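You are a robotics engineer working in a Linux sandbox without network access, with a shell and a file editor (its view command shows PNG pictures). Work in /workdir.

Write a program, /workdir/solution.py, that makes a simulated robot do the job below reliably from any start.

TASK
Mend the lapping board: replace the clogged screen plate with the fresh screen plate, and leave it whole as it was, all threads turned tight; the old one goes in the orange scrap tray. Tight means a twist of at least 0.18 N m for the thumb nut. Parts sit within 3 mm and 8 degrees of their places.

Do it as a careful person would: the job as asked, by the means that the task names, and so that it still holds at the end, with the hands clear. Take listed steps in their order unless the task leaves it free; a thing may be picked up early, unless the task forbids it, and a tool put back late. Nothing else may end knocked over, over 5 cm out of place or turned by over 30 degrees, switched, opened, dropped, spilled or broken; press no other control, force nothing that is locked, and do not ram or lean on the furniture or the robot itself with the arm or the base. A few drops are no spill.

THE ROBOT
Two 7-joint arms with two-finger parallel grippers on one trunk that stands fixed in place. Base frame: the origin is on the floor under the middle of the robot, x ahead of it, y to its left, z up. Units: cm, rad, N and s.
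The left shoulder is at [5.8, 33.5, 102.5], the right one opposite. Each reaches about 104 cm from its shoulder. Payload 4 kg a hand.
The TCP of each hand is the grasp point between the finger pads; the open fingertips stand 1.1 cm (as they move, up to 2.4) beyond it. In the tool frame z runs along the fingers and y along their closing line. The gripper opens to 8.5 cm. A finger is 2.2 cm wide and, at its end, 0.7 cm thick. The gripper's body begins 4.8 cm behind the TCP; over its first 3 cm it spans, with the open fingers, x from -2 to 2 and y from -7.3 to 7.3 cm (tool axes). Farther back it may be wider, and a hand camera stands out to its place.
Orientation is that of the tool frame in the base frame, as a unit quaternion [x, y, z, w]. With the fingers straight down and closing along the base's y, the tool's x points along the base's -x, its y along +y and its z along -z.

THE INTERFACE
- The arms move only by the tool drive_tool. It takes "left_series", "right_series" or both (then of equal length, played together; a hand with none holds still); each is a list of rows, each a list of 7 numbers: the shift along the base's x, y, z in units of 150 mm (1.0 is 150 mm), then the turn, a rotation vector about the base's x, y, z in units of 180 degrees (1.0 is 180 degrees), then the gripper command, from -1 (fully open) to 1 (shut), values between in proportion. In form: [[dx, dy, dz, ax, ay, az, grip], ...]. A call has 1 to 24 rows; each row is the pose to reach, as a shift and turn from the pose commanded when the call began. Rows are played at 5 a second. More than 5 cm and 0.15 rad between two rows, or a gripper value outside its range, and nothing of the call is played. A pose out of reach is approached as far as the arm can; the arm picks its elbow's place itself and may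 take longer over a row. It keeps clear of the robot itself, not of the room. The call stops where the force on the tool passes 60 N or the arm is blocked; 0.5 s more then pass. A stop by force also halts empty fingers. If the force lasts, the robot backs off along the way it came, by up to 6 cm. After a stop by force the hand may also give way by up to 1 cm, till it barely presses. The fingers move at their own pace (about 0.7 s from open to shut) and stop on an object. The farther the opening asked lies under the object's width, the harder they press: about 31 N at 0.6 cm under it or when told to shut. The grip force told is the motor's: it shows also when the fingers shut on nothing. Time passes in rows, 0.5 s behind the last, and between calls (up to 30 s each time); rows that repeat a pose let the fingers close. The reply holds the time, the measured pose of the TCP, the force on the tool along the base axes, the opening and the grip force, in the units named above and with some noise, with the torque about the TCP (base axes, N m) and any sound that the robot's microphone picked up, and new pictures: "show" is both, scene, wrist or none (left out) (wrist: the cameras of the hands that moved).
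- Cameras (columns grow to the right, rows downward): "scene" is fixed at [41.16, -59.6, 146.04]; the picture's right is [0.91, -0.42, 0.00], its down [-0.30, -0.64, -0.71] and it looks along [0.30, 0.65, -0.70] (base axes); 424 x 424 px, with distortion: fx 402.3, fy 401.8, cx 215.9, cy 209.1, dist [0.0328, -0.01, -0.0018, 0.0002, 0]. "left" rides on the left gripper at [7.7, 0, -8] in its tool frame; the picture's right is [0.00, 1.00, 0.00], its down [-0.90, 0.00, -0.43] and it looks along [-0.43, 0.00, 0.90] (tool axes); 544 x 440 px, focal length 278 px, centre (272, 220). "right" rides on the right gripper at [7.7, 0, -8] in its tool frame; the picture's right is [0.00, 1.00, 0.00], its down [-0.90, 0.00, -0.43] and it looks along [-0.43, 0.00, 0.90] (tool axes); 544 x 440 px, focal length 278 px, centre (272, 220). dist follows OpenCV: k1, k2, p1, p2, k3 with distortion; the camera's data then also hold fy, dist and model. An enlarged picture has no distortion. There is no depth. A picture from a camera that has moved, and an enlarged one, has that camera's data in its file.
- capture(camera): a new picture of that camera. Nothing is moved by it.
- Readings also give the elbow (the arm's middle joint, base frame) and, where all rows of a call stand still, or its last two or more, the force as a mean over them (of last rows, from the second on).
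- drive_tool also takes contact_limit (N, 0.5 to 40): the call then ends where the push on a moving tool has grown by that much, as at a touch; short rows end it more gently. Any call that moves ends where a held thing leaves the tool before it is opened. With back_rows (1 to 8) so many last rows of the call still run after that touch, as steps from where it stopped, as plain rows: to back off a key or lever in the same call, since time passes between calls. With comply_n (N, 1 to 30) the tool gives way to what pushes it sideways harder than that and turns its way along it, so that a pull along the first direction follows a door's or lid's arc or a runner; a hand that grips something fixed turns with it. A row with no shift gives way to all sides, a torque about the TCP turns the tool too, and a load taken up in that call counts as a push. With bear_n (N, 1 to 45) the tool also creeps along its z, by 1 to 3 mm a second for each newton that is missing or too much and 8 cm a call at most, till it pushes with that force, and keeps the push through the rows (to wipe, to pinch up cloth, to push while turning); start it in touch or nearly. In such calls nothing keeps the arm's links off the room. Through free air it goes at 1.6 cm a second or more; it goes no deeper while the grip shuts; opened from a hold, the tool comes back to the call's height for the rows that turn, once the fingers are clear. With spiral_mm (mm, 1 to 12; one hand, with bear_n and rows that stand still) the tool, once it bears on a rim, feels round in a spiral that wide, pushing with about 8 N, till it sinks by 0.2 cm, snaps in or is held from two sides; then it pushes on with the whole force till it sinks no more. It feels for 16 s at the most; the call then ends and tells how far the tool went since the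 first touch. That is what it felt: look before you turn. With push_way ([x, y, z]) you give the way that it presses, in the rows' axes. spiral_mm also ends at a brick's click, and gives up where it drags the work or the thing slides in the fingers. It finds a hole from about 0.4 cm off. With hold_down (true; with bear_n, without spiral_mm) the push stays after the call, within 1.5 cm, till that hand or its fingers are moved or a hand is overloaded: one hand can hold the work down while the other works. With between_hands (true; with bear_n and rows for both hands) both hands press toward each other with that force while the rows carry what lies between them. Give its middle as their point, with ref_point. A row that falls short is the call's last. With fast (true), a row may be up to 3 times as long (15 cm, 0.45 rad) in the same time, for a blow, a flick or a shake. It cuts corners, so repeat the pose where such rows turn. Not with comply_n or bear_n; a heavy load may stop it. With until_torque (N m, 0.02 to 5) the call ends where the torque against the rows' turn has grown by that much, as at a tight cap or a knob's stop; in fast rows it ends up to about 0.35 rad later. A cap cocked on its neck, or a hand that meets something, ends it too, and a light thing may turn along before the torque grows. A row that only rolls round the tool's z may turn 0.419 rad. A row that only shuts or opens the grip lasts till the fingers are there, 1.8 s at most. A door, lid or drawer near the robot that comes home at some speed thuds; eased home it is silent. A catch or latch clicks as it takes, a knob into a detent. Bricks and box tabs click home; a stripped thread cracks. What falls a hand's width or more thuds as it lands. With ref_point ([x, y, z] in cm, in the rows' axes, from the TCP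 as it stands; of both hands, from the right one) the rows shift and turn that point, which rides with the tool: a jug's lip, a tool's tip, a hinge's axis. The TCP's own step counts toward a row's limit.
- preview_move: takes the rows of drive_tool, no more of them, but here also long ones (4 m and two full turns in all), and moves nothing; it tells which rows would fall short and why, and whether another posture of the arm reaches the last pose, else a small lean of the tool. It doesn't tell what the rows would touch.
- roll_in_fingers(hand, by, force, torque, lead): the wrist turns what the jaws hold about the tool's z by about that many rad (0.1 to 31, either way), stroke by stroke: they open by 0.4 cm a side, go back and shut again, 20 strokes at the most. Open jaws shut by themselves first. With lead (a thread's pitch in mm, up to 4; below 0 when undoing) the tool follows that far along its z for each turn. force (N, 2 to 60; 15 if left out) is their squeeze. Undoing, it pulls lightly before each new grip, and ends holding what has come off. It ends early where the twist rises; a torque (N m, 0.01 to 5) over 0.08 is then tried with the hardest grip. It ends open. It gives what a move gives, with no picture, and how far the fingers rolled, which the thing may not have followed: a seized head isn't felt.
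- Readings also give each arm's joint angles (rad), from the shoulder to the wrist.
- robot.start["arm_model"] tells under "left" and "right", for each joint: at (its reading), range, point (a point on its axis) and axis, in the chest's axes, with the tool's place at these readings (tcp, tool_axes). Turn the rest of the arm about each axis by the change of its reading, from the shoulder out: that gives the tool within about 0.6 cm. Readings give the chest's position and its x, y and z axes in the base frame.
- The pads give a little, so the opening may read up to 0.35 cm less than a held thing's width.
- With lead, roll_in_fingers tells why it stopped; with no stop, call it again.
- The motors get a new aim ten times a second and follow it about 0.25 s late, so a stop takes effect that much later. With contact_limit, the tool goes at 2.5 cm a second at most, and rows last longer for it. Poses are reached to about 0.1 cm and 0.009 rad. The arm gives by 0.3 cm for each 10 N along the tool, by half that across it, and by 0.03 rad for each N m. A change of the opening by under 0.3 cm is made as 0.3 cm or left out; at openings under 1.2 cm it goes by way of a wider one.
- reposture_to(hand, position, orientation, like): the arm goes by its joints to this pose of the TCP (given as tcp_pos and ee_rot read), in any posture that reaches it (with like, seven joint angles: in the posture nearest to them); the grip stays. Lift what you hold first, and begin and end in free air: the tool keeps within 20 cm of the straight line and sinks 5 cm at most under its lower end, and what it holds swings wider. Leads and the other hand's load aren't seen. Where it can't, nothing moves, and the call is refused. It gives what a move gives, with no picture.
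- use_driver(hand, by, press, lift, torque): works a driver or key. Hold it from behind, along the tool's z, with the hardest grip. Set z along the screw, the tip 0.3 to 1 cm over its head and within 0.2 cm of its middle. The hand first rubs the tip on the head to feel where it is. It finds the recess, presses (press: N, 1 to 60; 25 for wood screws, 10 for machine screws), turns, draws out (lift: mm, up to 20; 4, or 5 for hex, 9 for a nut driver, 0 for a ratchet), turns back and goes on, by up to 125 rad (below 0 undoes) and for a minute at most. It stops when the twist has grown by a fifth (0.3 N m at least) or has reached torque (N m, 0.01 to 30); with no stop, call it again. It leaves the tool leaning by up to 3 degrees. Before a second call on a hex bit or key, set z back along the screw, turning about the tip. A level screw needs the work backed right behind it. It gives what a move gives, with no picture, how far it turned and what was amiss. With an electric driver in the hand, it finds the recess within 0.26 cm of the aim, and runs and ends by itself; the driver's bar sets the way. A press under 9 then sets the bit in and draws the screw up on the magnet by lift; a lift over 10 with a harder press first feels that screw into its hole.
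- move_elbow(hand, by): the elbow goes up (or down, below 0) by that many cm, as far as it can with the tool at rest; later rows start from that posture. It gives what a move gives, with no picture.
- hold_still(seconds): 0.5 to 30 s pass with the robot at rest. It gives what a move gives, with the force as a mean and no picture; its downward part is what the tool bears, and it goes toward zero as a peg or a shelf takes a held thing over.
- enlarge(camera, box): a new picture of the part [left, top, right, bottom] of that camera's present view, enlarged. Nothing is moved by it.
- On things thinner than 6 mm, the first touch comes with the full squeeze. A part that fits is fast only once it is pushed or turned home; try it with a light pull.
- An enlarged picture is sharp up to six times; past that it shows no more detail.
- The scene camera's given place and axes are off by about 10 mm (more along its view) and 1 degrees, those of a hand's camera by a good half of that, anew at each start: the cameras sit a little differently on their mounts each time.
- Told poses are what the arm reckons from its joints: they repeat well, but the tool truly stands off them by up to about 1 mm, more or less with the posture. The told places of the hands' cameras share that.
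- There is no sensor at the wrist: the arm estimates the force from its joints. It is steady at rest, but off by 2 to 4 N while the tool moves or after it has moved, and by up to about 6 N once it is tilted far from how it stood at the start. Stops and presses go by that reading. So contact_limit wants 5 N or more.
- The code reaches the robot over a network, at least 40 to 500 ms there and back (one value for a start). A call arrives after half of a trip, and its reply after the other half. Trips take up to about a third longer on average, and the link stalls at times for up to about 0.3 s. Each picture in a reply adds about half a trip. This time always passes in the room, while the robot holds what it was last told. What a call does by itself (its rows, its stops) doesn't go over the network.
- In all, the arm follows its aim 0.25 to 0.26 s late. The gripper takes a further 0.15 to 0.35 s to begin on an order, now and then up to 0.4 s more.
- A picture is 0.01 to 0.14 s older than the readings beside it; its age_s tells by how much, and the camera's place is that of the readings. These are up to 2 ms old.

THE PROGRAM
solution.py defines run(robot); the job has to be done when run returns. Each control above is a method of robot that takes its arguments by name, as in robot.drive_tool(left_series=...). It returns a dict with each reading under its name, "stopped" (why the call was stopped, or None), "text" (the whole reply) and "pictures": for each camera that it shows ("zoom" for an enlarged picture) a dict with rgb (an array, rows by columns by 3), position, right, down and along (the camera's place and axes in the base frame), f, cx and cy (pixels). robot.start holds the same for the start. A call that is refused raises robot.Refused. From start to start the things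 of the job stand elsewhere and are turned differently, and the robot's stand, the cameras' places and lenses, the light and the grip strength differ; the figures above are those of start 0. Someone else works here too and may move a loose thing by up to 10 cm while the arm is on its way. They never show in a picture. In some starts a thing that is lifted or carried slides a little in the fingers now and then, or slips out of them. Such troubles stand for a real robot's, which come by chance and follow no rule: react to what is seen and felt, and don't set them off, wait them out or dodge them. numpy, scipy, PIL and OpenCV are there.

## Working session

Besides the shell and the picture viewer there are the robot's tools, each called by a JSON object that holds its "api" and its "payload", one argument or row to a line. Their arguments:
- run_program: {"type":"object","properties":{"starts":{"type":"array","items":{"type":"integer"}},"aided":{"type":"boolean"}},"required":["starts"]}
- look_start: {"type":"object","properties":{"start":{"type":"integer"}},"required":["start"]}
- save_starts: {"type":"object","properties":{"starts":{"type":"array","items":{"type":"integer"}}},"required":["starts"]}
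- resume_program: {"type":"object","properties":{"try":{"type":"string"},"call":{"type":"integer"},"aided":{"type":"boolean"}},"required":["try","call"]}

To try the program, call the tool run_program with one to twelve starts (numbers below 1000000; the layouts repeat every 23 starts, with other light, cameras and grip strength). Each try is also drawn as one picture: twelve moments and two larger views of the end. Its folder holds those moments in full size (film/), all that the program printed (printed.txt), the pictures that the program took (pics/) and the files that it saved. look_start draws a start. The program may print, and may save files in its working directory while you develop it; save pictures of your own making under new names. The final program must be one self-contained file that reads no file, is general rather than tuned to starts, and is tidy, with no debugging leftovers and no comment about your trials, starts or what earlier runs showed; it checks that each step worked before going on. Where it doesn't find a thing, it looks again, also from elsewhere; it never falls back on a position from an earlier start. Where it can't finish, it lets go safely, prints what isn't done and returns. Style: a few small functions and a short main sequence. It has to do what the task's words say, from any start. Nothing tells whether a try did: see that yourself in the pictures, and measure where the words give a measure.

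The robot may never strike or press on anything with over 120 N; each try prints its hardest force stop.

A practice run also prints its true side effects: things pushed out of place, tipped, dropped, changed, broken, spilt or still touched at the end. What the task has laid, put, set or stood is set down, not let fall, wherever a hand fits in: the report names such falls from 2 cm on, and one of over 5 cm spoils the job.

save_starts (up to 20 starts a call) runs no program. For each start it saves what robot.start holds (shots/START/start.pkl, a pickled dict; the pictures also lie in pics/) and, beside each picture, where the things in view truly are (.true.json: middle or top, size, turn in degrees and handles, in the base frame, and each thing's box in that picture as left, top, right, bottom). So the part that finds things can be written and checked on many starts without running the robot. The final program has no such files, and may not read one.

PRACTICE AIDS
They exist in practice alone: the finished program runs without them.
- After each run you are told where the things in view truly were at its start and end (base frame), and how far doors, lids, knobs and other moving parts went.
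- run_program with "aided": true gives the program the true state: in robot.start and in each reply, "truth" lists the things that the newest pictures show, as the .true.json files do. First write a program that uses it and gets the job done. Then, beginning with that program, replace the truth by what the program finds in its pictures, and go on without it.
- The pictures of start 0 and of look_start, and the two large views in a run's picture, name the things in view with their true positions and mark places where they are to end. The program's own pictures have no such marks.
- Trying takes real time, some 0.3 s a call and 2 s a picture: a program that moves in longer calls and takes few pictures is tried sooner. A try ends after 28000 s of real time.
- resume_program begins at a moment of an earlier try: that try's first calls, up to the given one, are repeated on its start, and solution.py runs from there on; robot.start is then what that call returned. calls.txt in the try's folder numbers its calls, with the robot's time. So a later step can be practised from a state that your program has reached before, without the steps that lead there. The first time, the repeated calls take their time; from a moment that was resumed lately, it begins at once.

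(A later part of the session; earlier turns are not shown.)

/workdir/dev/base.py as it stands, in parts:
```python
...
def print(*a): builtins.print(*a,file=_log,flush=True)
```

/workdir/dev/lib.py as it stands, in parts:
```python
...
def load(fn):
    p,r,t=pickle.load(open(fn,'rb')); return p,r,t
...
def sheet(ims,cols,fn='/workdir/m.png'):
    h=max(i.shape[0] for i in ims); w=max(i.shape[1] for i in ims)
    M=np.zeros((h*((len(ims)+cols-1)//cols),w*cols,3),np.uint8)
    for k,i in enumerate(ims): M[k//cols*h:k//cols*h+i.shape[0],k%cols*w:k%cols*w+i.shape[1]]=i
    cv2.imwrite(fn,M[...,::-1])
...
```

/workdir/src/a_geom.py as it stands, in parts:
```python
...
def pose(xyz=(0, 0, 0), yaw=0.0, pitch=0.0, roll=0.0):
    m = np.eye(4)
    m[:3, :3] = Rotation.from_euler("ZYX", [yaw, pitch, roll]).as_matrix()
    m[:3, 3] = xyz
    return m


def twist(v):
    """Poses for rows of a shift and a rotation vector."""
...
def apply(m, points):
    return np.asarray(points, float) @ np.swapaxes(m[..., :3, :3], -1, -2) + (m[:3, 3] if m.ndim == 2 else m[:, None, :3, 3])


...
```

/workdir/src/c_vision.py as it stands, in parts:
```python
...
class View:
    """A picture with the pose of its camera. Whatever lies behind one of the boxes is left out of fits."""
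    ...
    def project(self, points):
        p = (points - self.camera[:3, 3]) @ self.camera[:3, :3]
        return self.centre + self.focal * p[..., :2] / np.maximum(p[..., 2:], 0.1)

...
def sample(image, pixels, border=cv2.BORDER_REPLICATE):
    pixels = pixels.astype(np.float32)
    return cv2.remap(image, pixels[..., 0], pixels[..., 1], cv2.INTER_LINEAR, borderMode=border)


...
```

```bash
cd /workdir && cat dev/base.py dev/lib.py dev/t1.py dev/e8.py dev/mont.py dev/ortho.py dev/show.sh; nproc; free -g
```

```text
import numpy as np, json, pickle
from scipy.spatial.transform import Rotation as Rot
from PIL import Image
DOWN=Rot.from_quat([0,1,0,0])
def ori(yaw=0,pitch=0,roll=0):
    return Rot.from_euler('z',yaw)*Rot.from_euler('y',pitch)*Rot.from_euler('x',roll)*DOWN
def gcmd(w): return float(np.clip(1-2*w/8.5,-1,1))
class B:
    def __init__(s,robot):
        s.robot=robot; s.r=robot.start; s.g={'left':-1,'right':-1}; s.truth=robot.start.get('truth')
    def upd(s,r,tag='',h=None):
        if 'left_tcp_pos' in r: s.r=r
        if r.get('truth'): s.truth=r['truth']
        if h:
            extra=[l for l in r['text'].split('\n') if not any(l.startswith(k) for k in ('clock','left_','right_','chest','left joints','right joints'))]
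            Rm=Rot.from_quat(r[h+'_ee_rot'])*DOWN.inv(); e=np.round(Rm.as_euler('ZYX'),3).tolist()
            print(f"[{tag}] t={r['clock']} {h} p={r[h+'_tcp_pos']} ypr={e} F={r[h+'_wrist_force']} T={r[h+'_wrist_torque']} w={r[h+'_gripper_width']} gf={r[h+'_grip_force']} j4,7={r[h+'_joint angles'][3]},{r[h+'_joint angles'][6]} stop={r['stopped']} {extra}")
        return r
    def pose(s,h):
        return np.array(s.r[h+'_tcp_pos']), Rot.from_quat(s.r[h+'_ee_rot'])
    def move(s,h,p=None,R=None,w=None,step=4,tag='move',hold=0,**kw):
        p0,R0=s.pose(h)
        if w is not None: s.g[h]=gcmd(w)
        d=np.zeros(3) if p is None else np.array(p)-p0
        rv=np.zeros(3) if R is None else (R*R0.inv()).as_rotvec()
        n=int(max(np.linalg.norm(d)/step,np.linalg.norm(rv)/0.13))+1
        if n+hold>24:
            s.move(h,p0+d/2,Rot.from_rotvec(rv/2)*R0,step=step,tag=tag); return s.move(h,p,R,step=step,tag=tag,hold=hold,**kw)
        rows=[[float(v) for v in list(d*(i+1)/n/15)+list(rv*(i+1)/n/np.pi)+[s.g[h]]] for i in range(n)]
        rows+=[rows[-1]]*hold
        return s.upd(s.robot.drive_tool(**{h+'_series':rows},**kw),tag,h)
    def cap(s,name,c,box=None):
        r=s.robot.capture(camera=c) if box is None else s.robot.enlarge(camera=c,box=[float(v) for v in box])
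        s.upd(r)
        p=r['pictures'][c if box is None else 'zoom']
        Image.fromarray(p['rgb']).save(name+'.png')
        pickle.dump((p,{k:v for k,v in s.r.items() if k not in('pictures',)},r.get('truth')),open(name+'.pkl','wb'))
        return p
    def zoom(s,name,c,P,half):
        p,R=s.pose(c); M=R.as_matrix()
        C=p+M@[7.7,0,-8]; d=M.T@(np.array(P)-C)
        z=d@[-.431,0,.902]; u=272+278*d[1]/z; v=220+278*(d@[-.902,0,-.431])/z
        hw=278*half/z
        return s.cap(name,c,np.clip([u-hw*544/440,v-hw,u+hw*544/440,v+hw],0,[544,440,544,440]))
    def things(s,name):
        t=s.truth['things'] if isinstance(s.truth,dict) else s.truth
        return [x for x in t if x['name']==name]

    def rows(s,h,rows,tag='rows',**kw):
        s.g[h]=rows[-1][6]
        return s.upd(s.robot.drive_tool(**{h+'_series':[[float(v) for v in r] for r in rows]},**kw),tag,h)
    def tr(s,*names):
        for n in names: print('   ',n,[(t['centre'],t['yaw'],t['tilt']) for t in s.things(n)])
    def yaw(s,h):
        e=(s.pose(h)[1]*DOWN.inv()).as_euler('ZYX')[0]; j7=s.r[h+'_joint angles'][6]
        guess=(2.5-j7)*(1 if h=='left' else -1)
        return e+2*np.pi*np.round((guess-e)/2/np.pi)
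    def go(s,h,p,yaw=None,pitch=0,roll=0,w=None,step=4,tag='go',hold=0,**kw):
        p0,R0=s.pose(h); y0=s.yaw(h); e=(R0*DOWN.inv()).as_euler('ZYX')
        if yaw is None: yaw=y0
        if w is not None: s.g[h]=gcmd(w)
        a0=np.array([y0,e[1],e[2]]); a1=np.array([yaw,pitch,roll]); d=np.array(p)-p0
        n=int(max(np.linalg.norm(d)/step,np.linalg.norm(a1-a0)/0.135))+1
        if n+hold>22:
            a=(a0+a1)/2; s.go(h,p0+d/2,*a,step=step,tag=tag); return s.go(h,p,yaw,pitch,roll,step=step,tag=tag,hold=hold,**kw)
        rows=[list(d*(i+1)/n/15)+list((ori(*(a0+(a1-a0)*(i+1)/n))*R0.inv()).as_rotvec()/np.pi)+[s.g[h]] for i in range(n)]
        return s.rows(h,rows+[rows[-1]]*hold,tag,**kw)
    def grip(s,h,w,tag='grip'):
        return s.rows(h,[[0,0,0,0,0,0,gcmd(w)]],tag)
    def up(s,h,dz,**kw):
        p,R=s.pose(h); return s.move(h,p+[0,0,dz],**kw)
    def unscrew(s,h):
        A=5.6; n=14; g=gcmd(2.0); o=gcmd(4.0)
        for k in range(10):
            s.rows(h,[[0,0,0,0,0,0,g]]+[[0,0,0.1*A/2/np.pi*(i+1)/n/15,0,0,A*(i+1)/n/np.pi,g] for i in range(n)],'turn')
            if k>=7:
                p,R=s.pose(h)
                r=s.move(h,p+[0,0,1.0],step=0.25,contact_limit=6,tag='pull'); s.tr('thumb nut')
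                if not r['stopped']: break
            s.rows(h,[[0,0,0,0,0,0,o]]+[[0,0,0,0,0,-A*(i+1)/n/np.pi,o] for i in range(n)],'back')
import builtins
_log=open('log.txt','w')
def print(*a): builtins.print(*a,file=_log,flush=True)
import glob,pickle,json
for f in sorted(glob.glob('/workdir/src/[a-c]_*.py')): exec(compile(open(f).read(),f,'exec'))
def load(fn):
    p,r,t=pickle.load(open(fn,'rb')); return p,r,t
def draw(view,edges,at,scale=1,col=(0,255,255),im=None):
    if im is None: im=cv2.resize(view.rgb,None,fx=scale,fy=scale,interpolation=cv2.INTER_CUBIC)
    px,_=view.trace(view.shown(edges,at),at)
    for u,v in px:
        if abs(u)<2000 and abs(v)<2000: cv2.circle(im,(int(((u+.5)*scale-.5)*16),int(((v+.5)*scale-.5)*16)),12,col,-1,cv2.LINE_AA,4)
    return im
def sheet(ims,cols,fn='/workdir/m.png'):
    h=max(i.shape[0] for i in ims); w=max(i.shape[1] for i in ims)
    M=np.zeros((h*((len(ims)+cols-1)//cols),w*cols,3),np.uint8)
    for k,i in enumerate(ims): M[k//cols*h:k//cols*h+i.shape[0],k%cols*w:k%cols*w+i.shape[1]]=i
    cv2.imwrite(fn,M[...,::-1])
def things(t,name):
    t=t['things'] if isinstance(t,dict) else t
    return [x for x in t if x['name']==name]
exec(open('/workdir/dev/lib.py').read())
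import time
NUT=np.vstack([ring(0.345,0),ring(1.33,0,count=48),ring(1.42,-0.1,side=True,count=48)])
def calib(obs,S,use):
    def res(x):
        r=[]
        for k in use:
            told,pc=obs[k]; c=told@twist(x[:6]); q=apply(inv(c),[x[6],x[7],81.3])
            r+=list((q[:2]-pc[:2]*q[2]/pc[2])/0.02)
        return np.r_[r,x[:3]/0.6,x[3:6]/0.012]
    s=least_squares(res,np.r_[np.zeros(6),S[:2]]); return s
ims=[]; out={}
for s in (0,8,12,13,15,19):
    obs=[]; dep=[]
    for k in range(8):
        p,r,t=load(f'/workdir/runs/011_start{s}/cal{k}.pkl')
        if k==0: S=np.array(sorted(things(load(f'/workdir/runs/011_start{s}/svL.pkl')[2],'thumb nut'),key=lambda t:t['centre'][1])[-1]['centre'])+[0,0,.8]
        v=View(p,np.eye(4)); t0=time.time()
        at,sc=fit(v,NUT,pose(S),[1.5,1.5,1,0,0,0]); dep.append(round(sc,2))
        obs.append((v.told,apply(inv(v.told),at[:3,3])))
        if s in(0,12) and k in(0,3,5): ims.append(draw(v,NUT,at))
    sol=calib(obs,S,range(8)); x=sol.x; out[s]=x
    print(s,dep,round(time.time()-t0,2),'\n  ',np.round(x[:3],3),np.round(np.degrees(x[3:6]),2),np.round(x[6:]-S[:2],2),'rms',np.round(np.std(sol.fun[:-6])*.02,3))
    print('   depth ratio',[round(np.linalg.norm(pc)/np.linalg.norm(apply(inv(t@twist(x[:6])),[x[6],x[7],81.3])),3) for t,pc in obs])
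    for use in ((0,1,2,6,7),(0,1,2,3,5),(1,2,3,5,6)):
        y=calib(obs,S,use).x-x; print('   ',use,np.round(y[:3],3),np.round(np.degrees(y[3:6]),2),np.round(y[6:],2))
pickle.dump(out,open('/workdir/dev/cal.pkl','wb'))
sheet(ims,3)
def run(robot):
    b=B(robot); Z=np.array([0,0,1.])
    nuts=sorted(b.things('thumb nut'),key=lambda t:t['centre'][1]); a=np.radians(nuts[0]['yaw']+90)
    b.go('right',[62,-22,99],-np.pi,hold=2); b.go('left',[62,22,99],np.pi,hold=2)
    b.cap('svL','left'); b.cap('svR','right')
    b.go('right',[40,-42,100])
    h='left'; S=np.array(nuts[1]['centre']); S[2]=81.3
    k=0
    for yaw,off,side,z in ((np.pi,7.7,0,6),(np.pi,2,0,4.5),(np.pi,9,3,13),(np.pi/2+.4,2,0,5),(np.pi+1.3,5,-2,9),(np.pi+2.0,1,0,4.5),(np.pi,9,-4,5),(np.pi,3,5,5)):
        d=np.array([np.cos(yaw),np.sin(yaw),0]); e=np.array([-d[1],d[0],0])
        T=S+off*d+side*e+z*Z
        r=b.go(h,T,yaw); p1=b.pose(h)[0]
        r=b.upd(robot.hold_still(seconds=0.5)); p2=b.pose(h)[0]
        b.zoom('cal%d'%k,h,S,3.2); p3=b.pose(h)[0]
        print('err',np.round(p1-T,2),np.round(p2-T,2),np.round(p3-T,2))
        if k in(0,2,4): b.cap('full%d'%k,h)
        k+=1
import sys,numpy as np
from PIL import Image
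# mont.py out cols [r] files...
out=sys.argv[1]; cols=int(sys.argv[2]); fs=sys.argv[3:]
rot=False; sc=1
while fs[0] in('r','h'):
    if fs[0]=='r': rot=True
    else: sc=0.6
    fs=fs[1:]
ims=[Image.open(f).convert('RGB') for f in fs]
if rot: ims=[i.rotate(180) for i in ims]
if sc!=1: ims=[i.resize((int(i.width*sc),int(i.height*sc)),Image.LANCZOS) for i in ims]
w=max(i.width for i in ims); h=max(i.height for i in ims)
M=Image.new('RGB',(w*cols,h*((len(ims)+cols-1)//cols)))
for k,i in enumerate(ims): M.paste(i,(k%cols*w,k//cols*h))
M.save(out)
import numpy as np, cv2, pickle
def project(p,P):
    d=np.asarray(P,float)-p['position']
    z=d@p['along']; x=d@p['right']/z; y=d@p['down']/z
    if 'dist' in p and p['dist'] is not None:
        k1,k2,p1,p2,k3=p['dist']; r2=x*x+y*y; f=1+k1*r2+k2*r2*r2+k3*r2**3
        x,y=x*f+2*p1*x*y+p2*(r2+2*x*x), y*f+p1*(r2+2*y*y)+2*p2*x*y
    return np.stack([p['cx']+p['f']*x,p['cy']+p.get('fy',p['f'])*y],-1),z
def ortho(p,z,x0,x1,y0,y1,res):
    X,Y=np.meshgrid(np.arange(x1,x0,-res),np.arange(y1,y0,-res),indexing='ij')
    uv,zz=project(p,np.stack([X,Y,np.full_like(X,z)],-1))
    uv[zz<=0]=-10
    return cv2.remap(p['rgb'],(uv[...,0]-.5).astype('f4'),(uv[...,1]-.5).astype('f4'),cv2.INTER_LINEAR)
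if __name__=='__main__':
    ims=[]
    for s in range(24):
        d=pickle.load(open(f'/workdir/shots/{s}/start.pkl','rb'))['pictures']
        a=ortho(d['left'],74,40,100,-50,70,.3); b=ortho(d['right'],74,40,100,-50,70,.3)
        im=np.maximum(a,b) if 0 else np.where((np.arange(a.shape[1])<(70-(d['left']['position'][1]+d['right']['position'][1])/2)/.3)[None,:,None],a,b)
        im=np.ascontiguousarray(im)
        for x in (50,60,70,80,90): cv2.line(im,(0,int((100-x)/.3)),(10,int((100-x)/.3)),(255,255,0),1)
        for sy in (33.5,-33.5): cv2.circle(im,(int((70-sy)/.3),int((100-5.8)/.3)),int(71/.3),(0,255,255),1)
        cv2.putText(im,str(s),(15,15),0,.5,(255,255,0))
        ims.append(im)
    cv2.imwrite('/workdir/m.png',np.vstack([np.hstack(ims[i*4:i*4+4]) for i in range(6)])[...,::-1])
#!/bin/bash
d=${1:-$(ls -d /workdir/runs/* | tail -1)}; echo $d
grep -v -E "^\[(go|move|back|turn)\].*stop=None \[\]" $d/log.txt | sed 's/; the commanded pose.*//; s/the force on the tool changed by as much as was asked/contact/; s/stop=None \[\]//' | cut -c1-${W:-250}
2
               total        used        free      shared  buff/cache   available
Mem:               3           0           3           0           0           3
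Swap:              0           0           0
```

View /workdir/m.png

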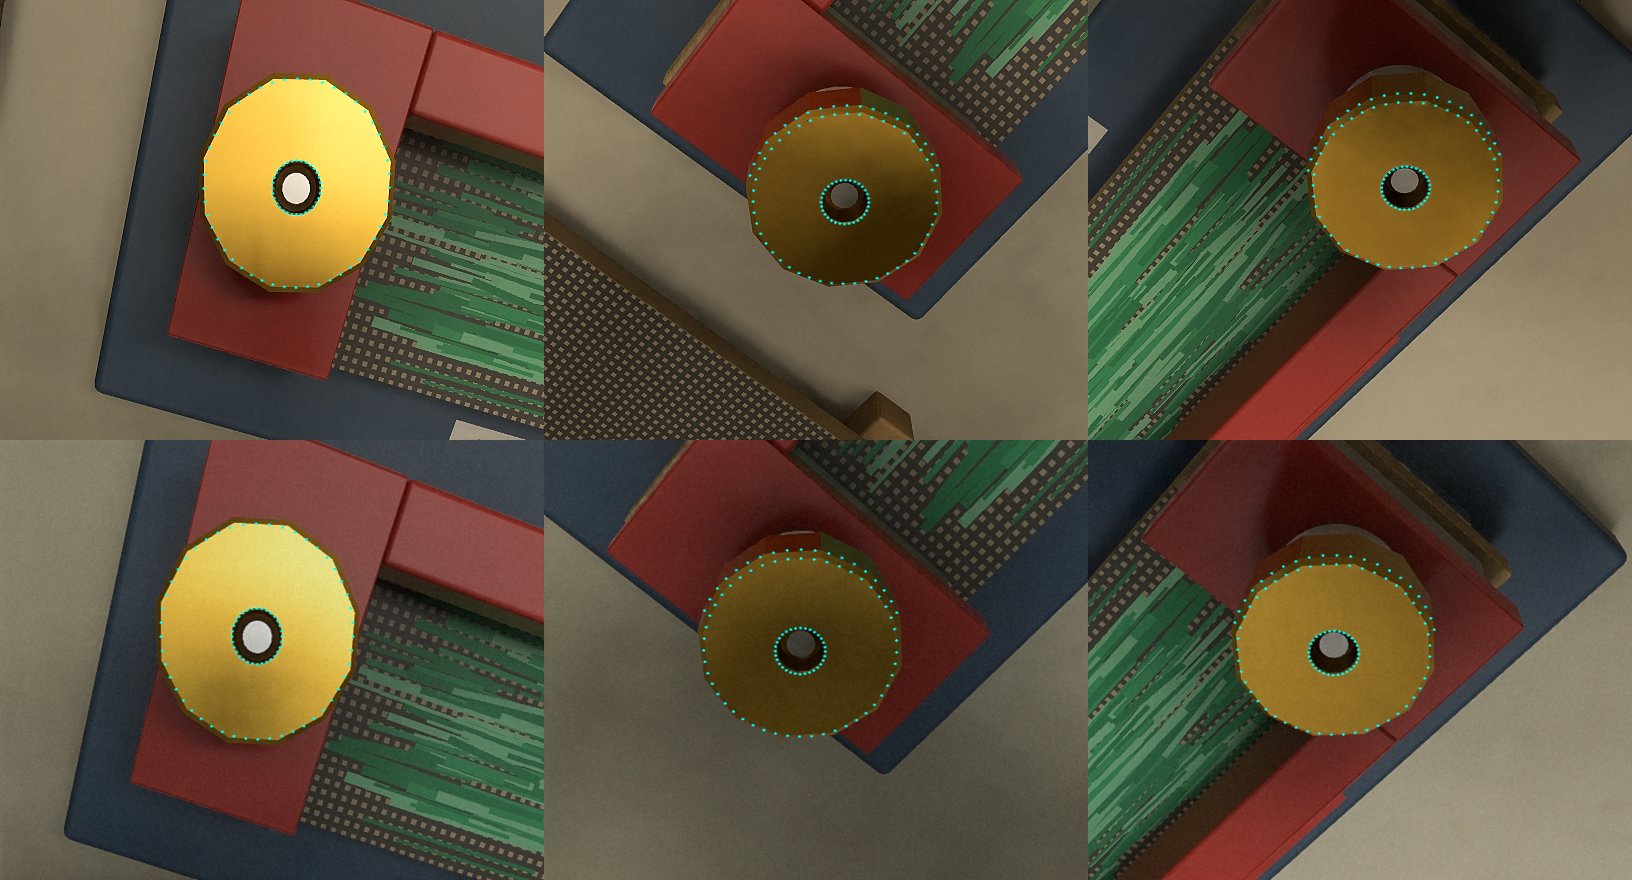

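```bash
cd /workdir && ls runs/008_start0 runs/009_start0 runs/010_start0 runs/011_start0 | grep -v pkl | tr '\n' ' '; python3 dev/mont.py m1.png 3 r runs/011_start0/full0.png runs/011_start0/full2.png runs/011_start12/full2.png runs/011_start0/svL.png runs/011_start0/svR.png runs/011_start19/svL.png; cat shots/0/pics/000_left.true.json | head -c 2500
```

```text
runs/008_start0: a0.png a1.png a2.png a3.png a4.png calls.txt collar_held.png collar_pre.png collar_table.png collar_top.png fence_end.png film film.png hand0.png hand1.png log.txt nut_held.png nut_table.png pics printed.txt solution.py stud_a.png  runs/009_start0: b0.png b1.png b2.png b3.png b4.png b5.png bare.png bareL.png bareL2.png bareL3.png bareR.png calls.txt clamp_held0.png clamp_held1.png clamp_table0.png clamp_table1.png clamp_top0.png clamp_top1.png fence_held.png fence_table.png fence_table2.png fence_top.png film film.png fresh0.png fresh1.png log.txt old_held.png oldplate.png pics printed.txt solution.py  runs/010_start0: c0.png c1.png c2.png c30.png c31.png c4.png c5.png c6.png c7.png calls.txt fence_held2.png film film.png fresh_held.png log.txt pics printed.txt solution.py  runs/011_start0: cal0.png cal1.png cal2.png cal3.png cal4.png cal5.png cal6.png cal7.png calls.txt film film.png full0.png full2.png full4.png log.txt pics printed.txt solution.py svL.png svR.png {"time_s": 0.0, "things": [{"name": "lapping board", "centre": [65.9, 7.5, 77.5], "size": [26.2, 10.0, 7.0], "yaw": -106.0, "tilt": 0, "foot_top_z": [74.0, 81.0], "box": [76, 212, 270, 310]}, {"name": "fresh screen plate", "centre": [71.6, 25.5, 75.6], "size": [23.2, 5.6, 0.8], "yaw": -18.0, "tilt": 0, "foot_top_z": [75.2, 76.0], "box": [258, 228, 346, 353]}, {"name": "guide fence", "centre": [65.9, 7.5, 78.0], "size": [23.0, 5.6, 1.9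], "yaw": -106.0, "tilt": 0, "foot_top_z": [77.1, 79.0], "box": [75, 242, 255, 311]}, {"name": "screen clamp", "centre": [68.7, 17.1, 77.6], "size": [2.8, 4.4, 1.2], "yaw": -106.0, "tilt": 0, "foot_top_z": [77.0, 78.2], "box": [234, 275, 254, 281]}, {"name": "nylon collar", "centre": [68.7, 17.1, 79.4], "size": [2.1, 2.1, 0.8], "yaw": -106.0, "tilt": 0, "foot_top_z": [79.0, 79.8], "box": [232, 293, 247, 300]}, {"name": "screen clamp", "centre": [63.1, -2.1, 77.6], "size": [2.8, 4.4, 1.2], "yaw": -106.0, "tilt": 0, "foot_top_z": [77.0, 78.2], "box": [85, 242, 108, 274]}, {"name": "nylon collar", "centre": [63.1, -2.1, 79.4], "size": [2.1, 2.1, 0.8], "yaw": -106.0, "tilt": 0, "foot_top_z": [79.0, 79.8], "box": [79, 259, 96, 273]}, {"name": "thumb nut", "centre": [68.7, 17.1, 80.5], "size": [2.9, 2.9, 1.5], "yaw": -106.0, "tilt": 0, "foot_top_z": [79.8, 81.3], "box": [227, 297, 249, 318]}, {"name": "thumb nut", "centre": [63.1, -2.1, 80.5], "size": [2.9, 2.9, 1.5], "yaw": -106.0, "tilt": 0, "foot_top_z": [79.8, 81.3], "box": [65, 263, 93, 286]}, {"name": "clogged screen plate", "centre": [65.9, 7.5, 76.6], "size": [23.2, 5.6, 0.8], "yaw": -106.0, "tilt": 0, "foot_top_z": [76.2, 77.0], "box": [84, 235, 256, 299]}, {"name": "orange scrap tray", "top": [72.6, -21.3, 74.4], "size": [10.4, 27.4], "yaw": 62.0}, {"name": "plate rest", "centre": [71.6, 25.5, 74.6], "size": [7.0, 15.2, 1.2], "yaw": -108.0, "tilt": 0, "foot_top_z": [74.0, 75.2], "box": [261, 246, 337, 334]}, {"name": "scrap tray", "centre": [72.6, -21.3, 75.4], "size": [11.5, 28.5, 2.8], "yaw": 62.0, "tilt": 0, "foot_top_z": [74.0, 76.8], "box": [0, 224, 53, 373]}]}
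```

View /workdir/m1.png

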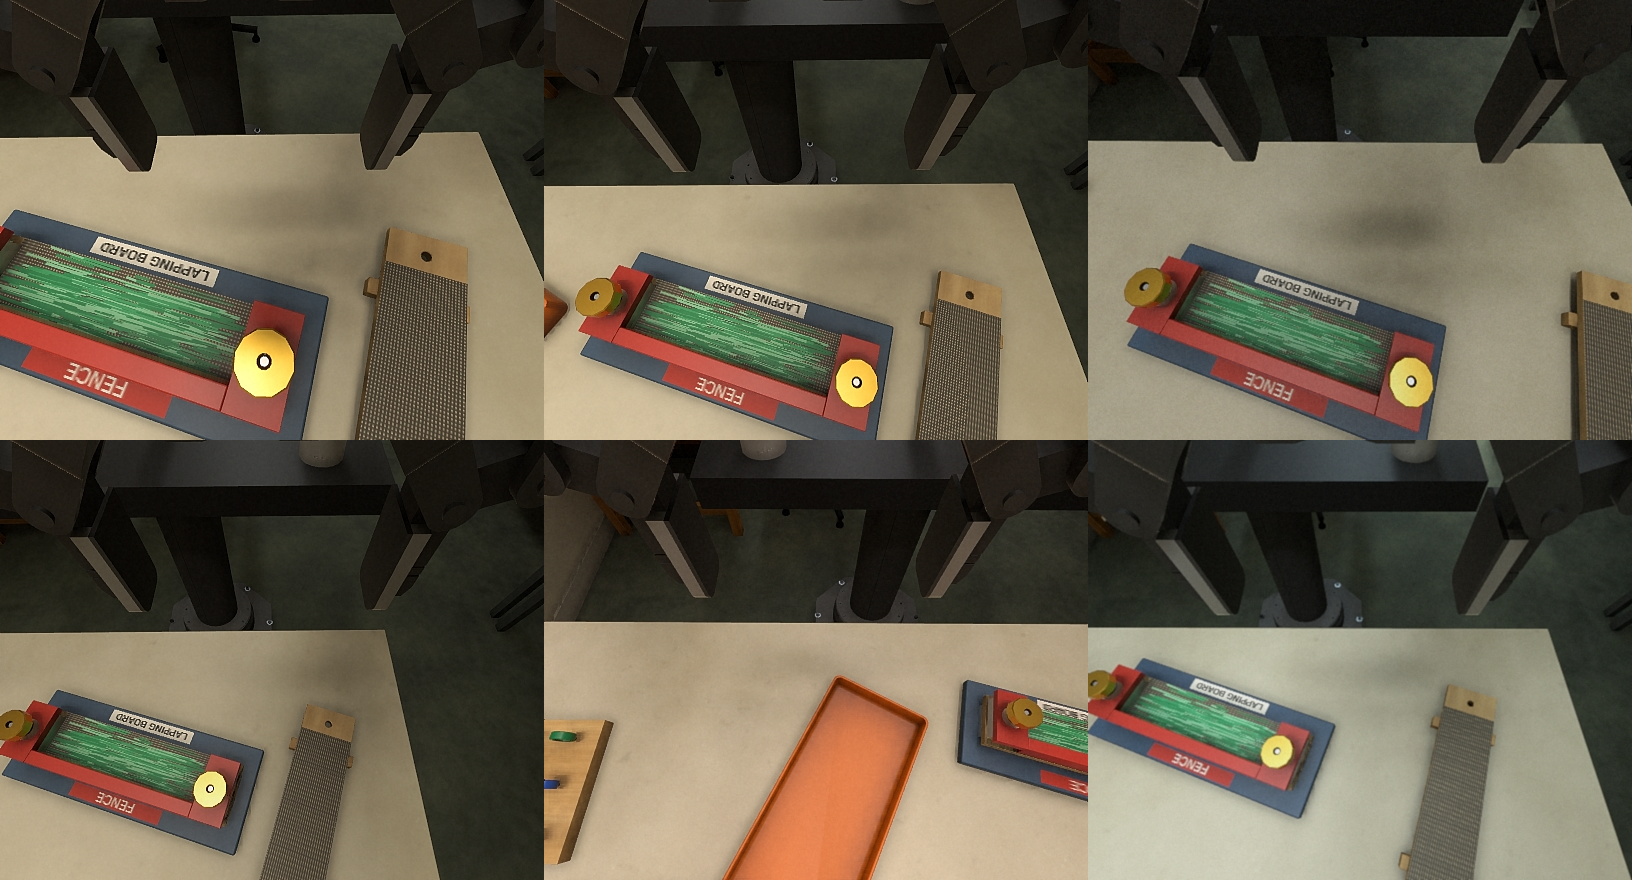

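```bash
cd /workdir && R=runs/009_start0; python3 dev/mont.py m2.png 4 r $R/fence_top.png $R/fence_held.png $R/fence_table.png $R/fence_table2.png $R/clamp_top0.png $R/clamp_held0.png $R/clamp_table0.png $R/oldplate.png $R/old_held.png $R/bare.png $R/bareL.png $R/fresh0.png
```

```text
(no output)
```

View /workdir/m2.png

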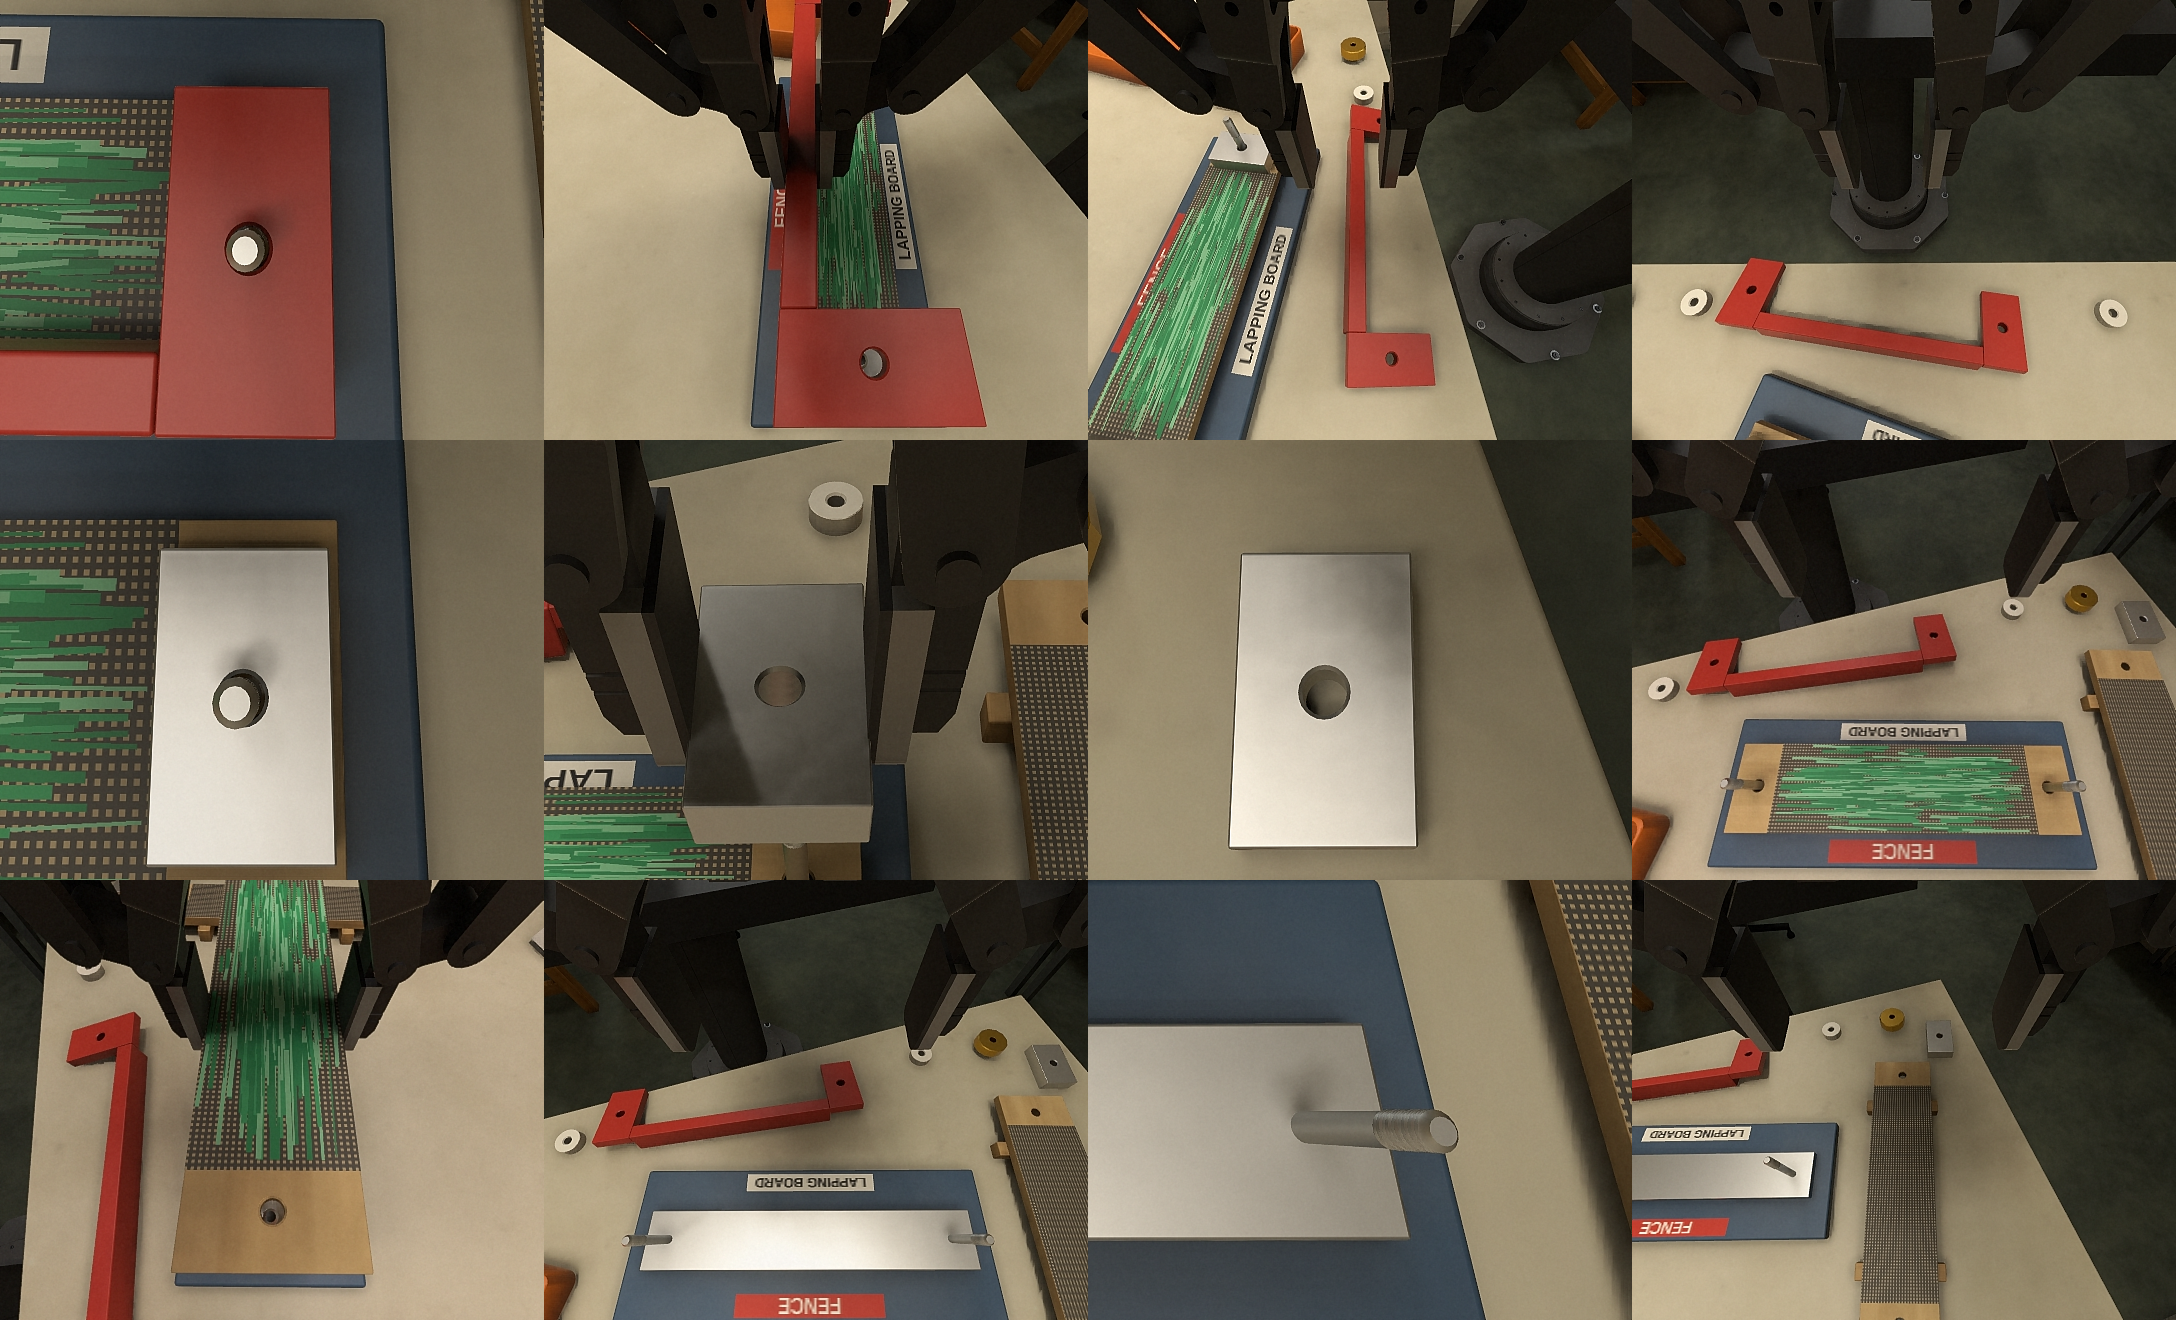

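```bash
cd /workdir && cat > dev/t2.py <<'EOF'
exec(open('/workdir/dev/lib.py').read())
cal=pickle.load(open('/workdir/dev/cal.pkl','rb'))
C=twist(cal[0][:6])
def V(fn):
    p,r,t=load(fn); return View(p,C),r,t
def orth(v,at,z,x0,x1,y0,y1,res,grid=0.5):
    X,Y=np.meshgrid(np.arange(x0,x1,res),np.arange(y1,y0,-res))
    px=v.project(apply(at,np.stack([X,Y,X*0+z],-1).reshape(-1,3))).reshape(X.shape+(2,))
    im=np.ascontiguousarray(sample(v.rgb,px,cv2.BORDER_CONSTANT))
    for x in np.arange(np.ceil(x0/grid)*grid,x1,grid):
        for y in np.arange(np.ceil(y0/grid)*grid,y1,grid):
            cv2.circle(im,(int(round((x-x0)/res)),int(round((y1-y)/res))),1 if (x%1 or y%1) else 2,(0,255,255) if x or y else (255,0,255),-1)
    return im
if __name__=='__main__':
    R='/workdir/runs/009_start0/'
    ims=[]
    for n in ('bare','oldplate','bareL','bareL2','bareL3','fence_top','clamp_top0','clamp_table0','fence_table2','fresh0','fresh1'):
        v,r,t=V(R+n+'.pkl'); print(n,r['left_tcp_pos'],[(x['name'],x['centre'],x['yaw']) for x in (t['things'] if isinstance(t,dict) else t) if x['name'] in('lapping board','screen clamp')])
    # base outline: fit pose with several z
    v,r,t=V(R+'bare.pkl'); v2,_,_=V(R+'fresh0.pkl'); v3,_,_=V(R+'bareL2.pkl');v4,_,_=V(R+'oldplate.pkl')
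    B=pose([65.7,7.3,0],np.radians(-107))
    for vv,z in ((v,75.2),(v,76.2),(v,81.0),(v4,77.0)):
        ims.append(orth(vv,B,z,-14,14,-6,6,0.02,1))
    sheet(ims,1)
EOF
python3 dev/t2.py
```

```text
bare [58.41, 9.72, 90.12] [('lapping board', [65.7, 7.3, 77.5], -107.0), ('screen clamp', [58.1, 34.3, 74.6], -107.0), ('screen clamp', [52.0, -25.0, 74.6], -106.0)]
oldplate [49.95, 34.99, 94.95] [('lapping board', [65.7, 7.3, 77.5], -107.0), ('screen clamp', [58.1, 34.3, 74.6], -107.0), ('screen clamp', [52.0, -25.0, 74.6], -106.0)]
bareL [58.41, 9.72, 90.12] [('lapping board', [65.7, 7.3, 77.5], -107.0), ('screen clamp', [58.1, 34.3, 74.6], -107.0), ('screen clamp', [52.0, -25.0, 74.6], -106.0)]
bareL2 [61.15, 19.12, 87.96] [('lapping board', [65.7, 7.3, 77.5], -107.0), ('screen clamp', [58.1, 34.3, 74.6], -107.0), ('screen clamp', [52.0, -25.0, 74.6], -106.0)]
bareL3 [65.73, 17.75, 87.92] [('lapping board', [65.7, 7.3, 77.5], -107.0), ('screen clamp', [58.1, 34.3, 74.6], -107.0), ('screen clamp', [52.0, -25.0, 74.6], -106.0)]
fence_top [61.24, 19.01, 88.01] [('lapping board', [65.7, 7.3, 77.5], -107.0), ('screen clamp', [68.6, 16.9, 77.6], -107.0), ('screen clamp', [62.8, -2.2, 77.6], -107.0)]
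clamp_top0 [61.27, 19.14, 88.0] [('lapping board', [65.7, 7.3, 77.5], -107.0), ('screen clamp', [68.6, 16.9, 77.6], -107.0), ('screen clamp', [62.8, -2.2, 77.6], -107.0)]
clamp_table0 [53.24, 35.95, 85.06] [('lapping board', [65.7, 7.3, 77.5], -107.0), ('screen clamp', [58.1, 34.3, 74.6], -107.0), ('screen clamp', [62.8, -2.2, 77.6], -107.0)]
fence_table2 [48.52, 6.02, 89.97] [('lapping board', [65.7, 7.3, 77.5], -107.0), ('screen clamp', [68.6, 16.9, 77.6], -107.0), ('screen clamp', [62.8, -2.2, 77.6], -107.0)]
fresh0 [68.81, 26.42, 92.02] [('lapping board', [65.7, 7.3, 77.5], -107.0), ('screen clamp', [58.1, 34.3, 74.6], -107.0), ('screen clamp', [52.0, -25.0, 74.6], -106.0)]
fresh1 [73.91, 24.75, 88.02] [('lapping board', [65.7, 7.3, 77.5], -107.0), ('screen clamp', [58.1, 34.3, 74.6], -107.0), ('screen clamp', [52.0, -25.0, 74.6], -106.0)]
```

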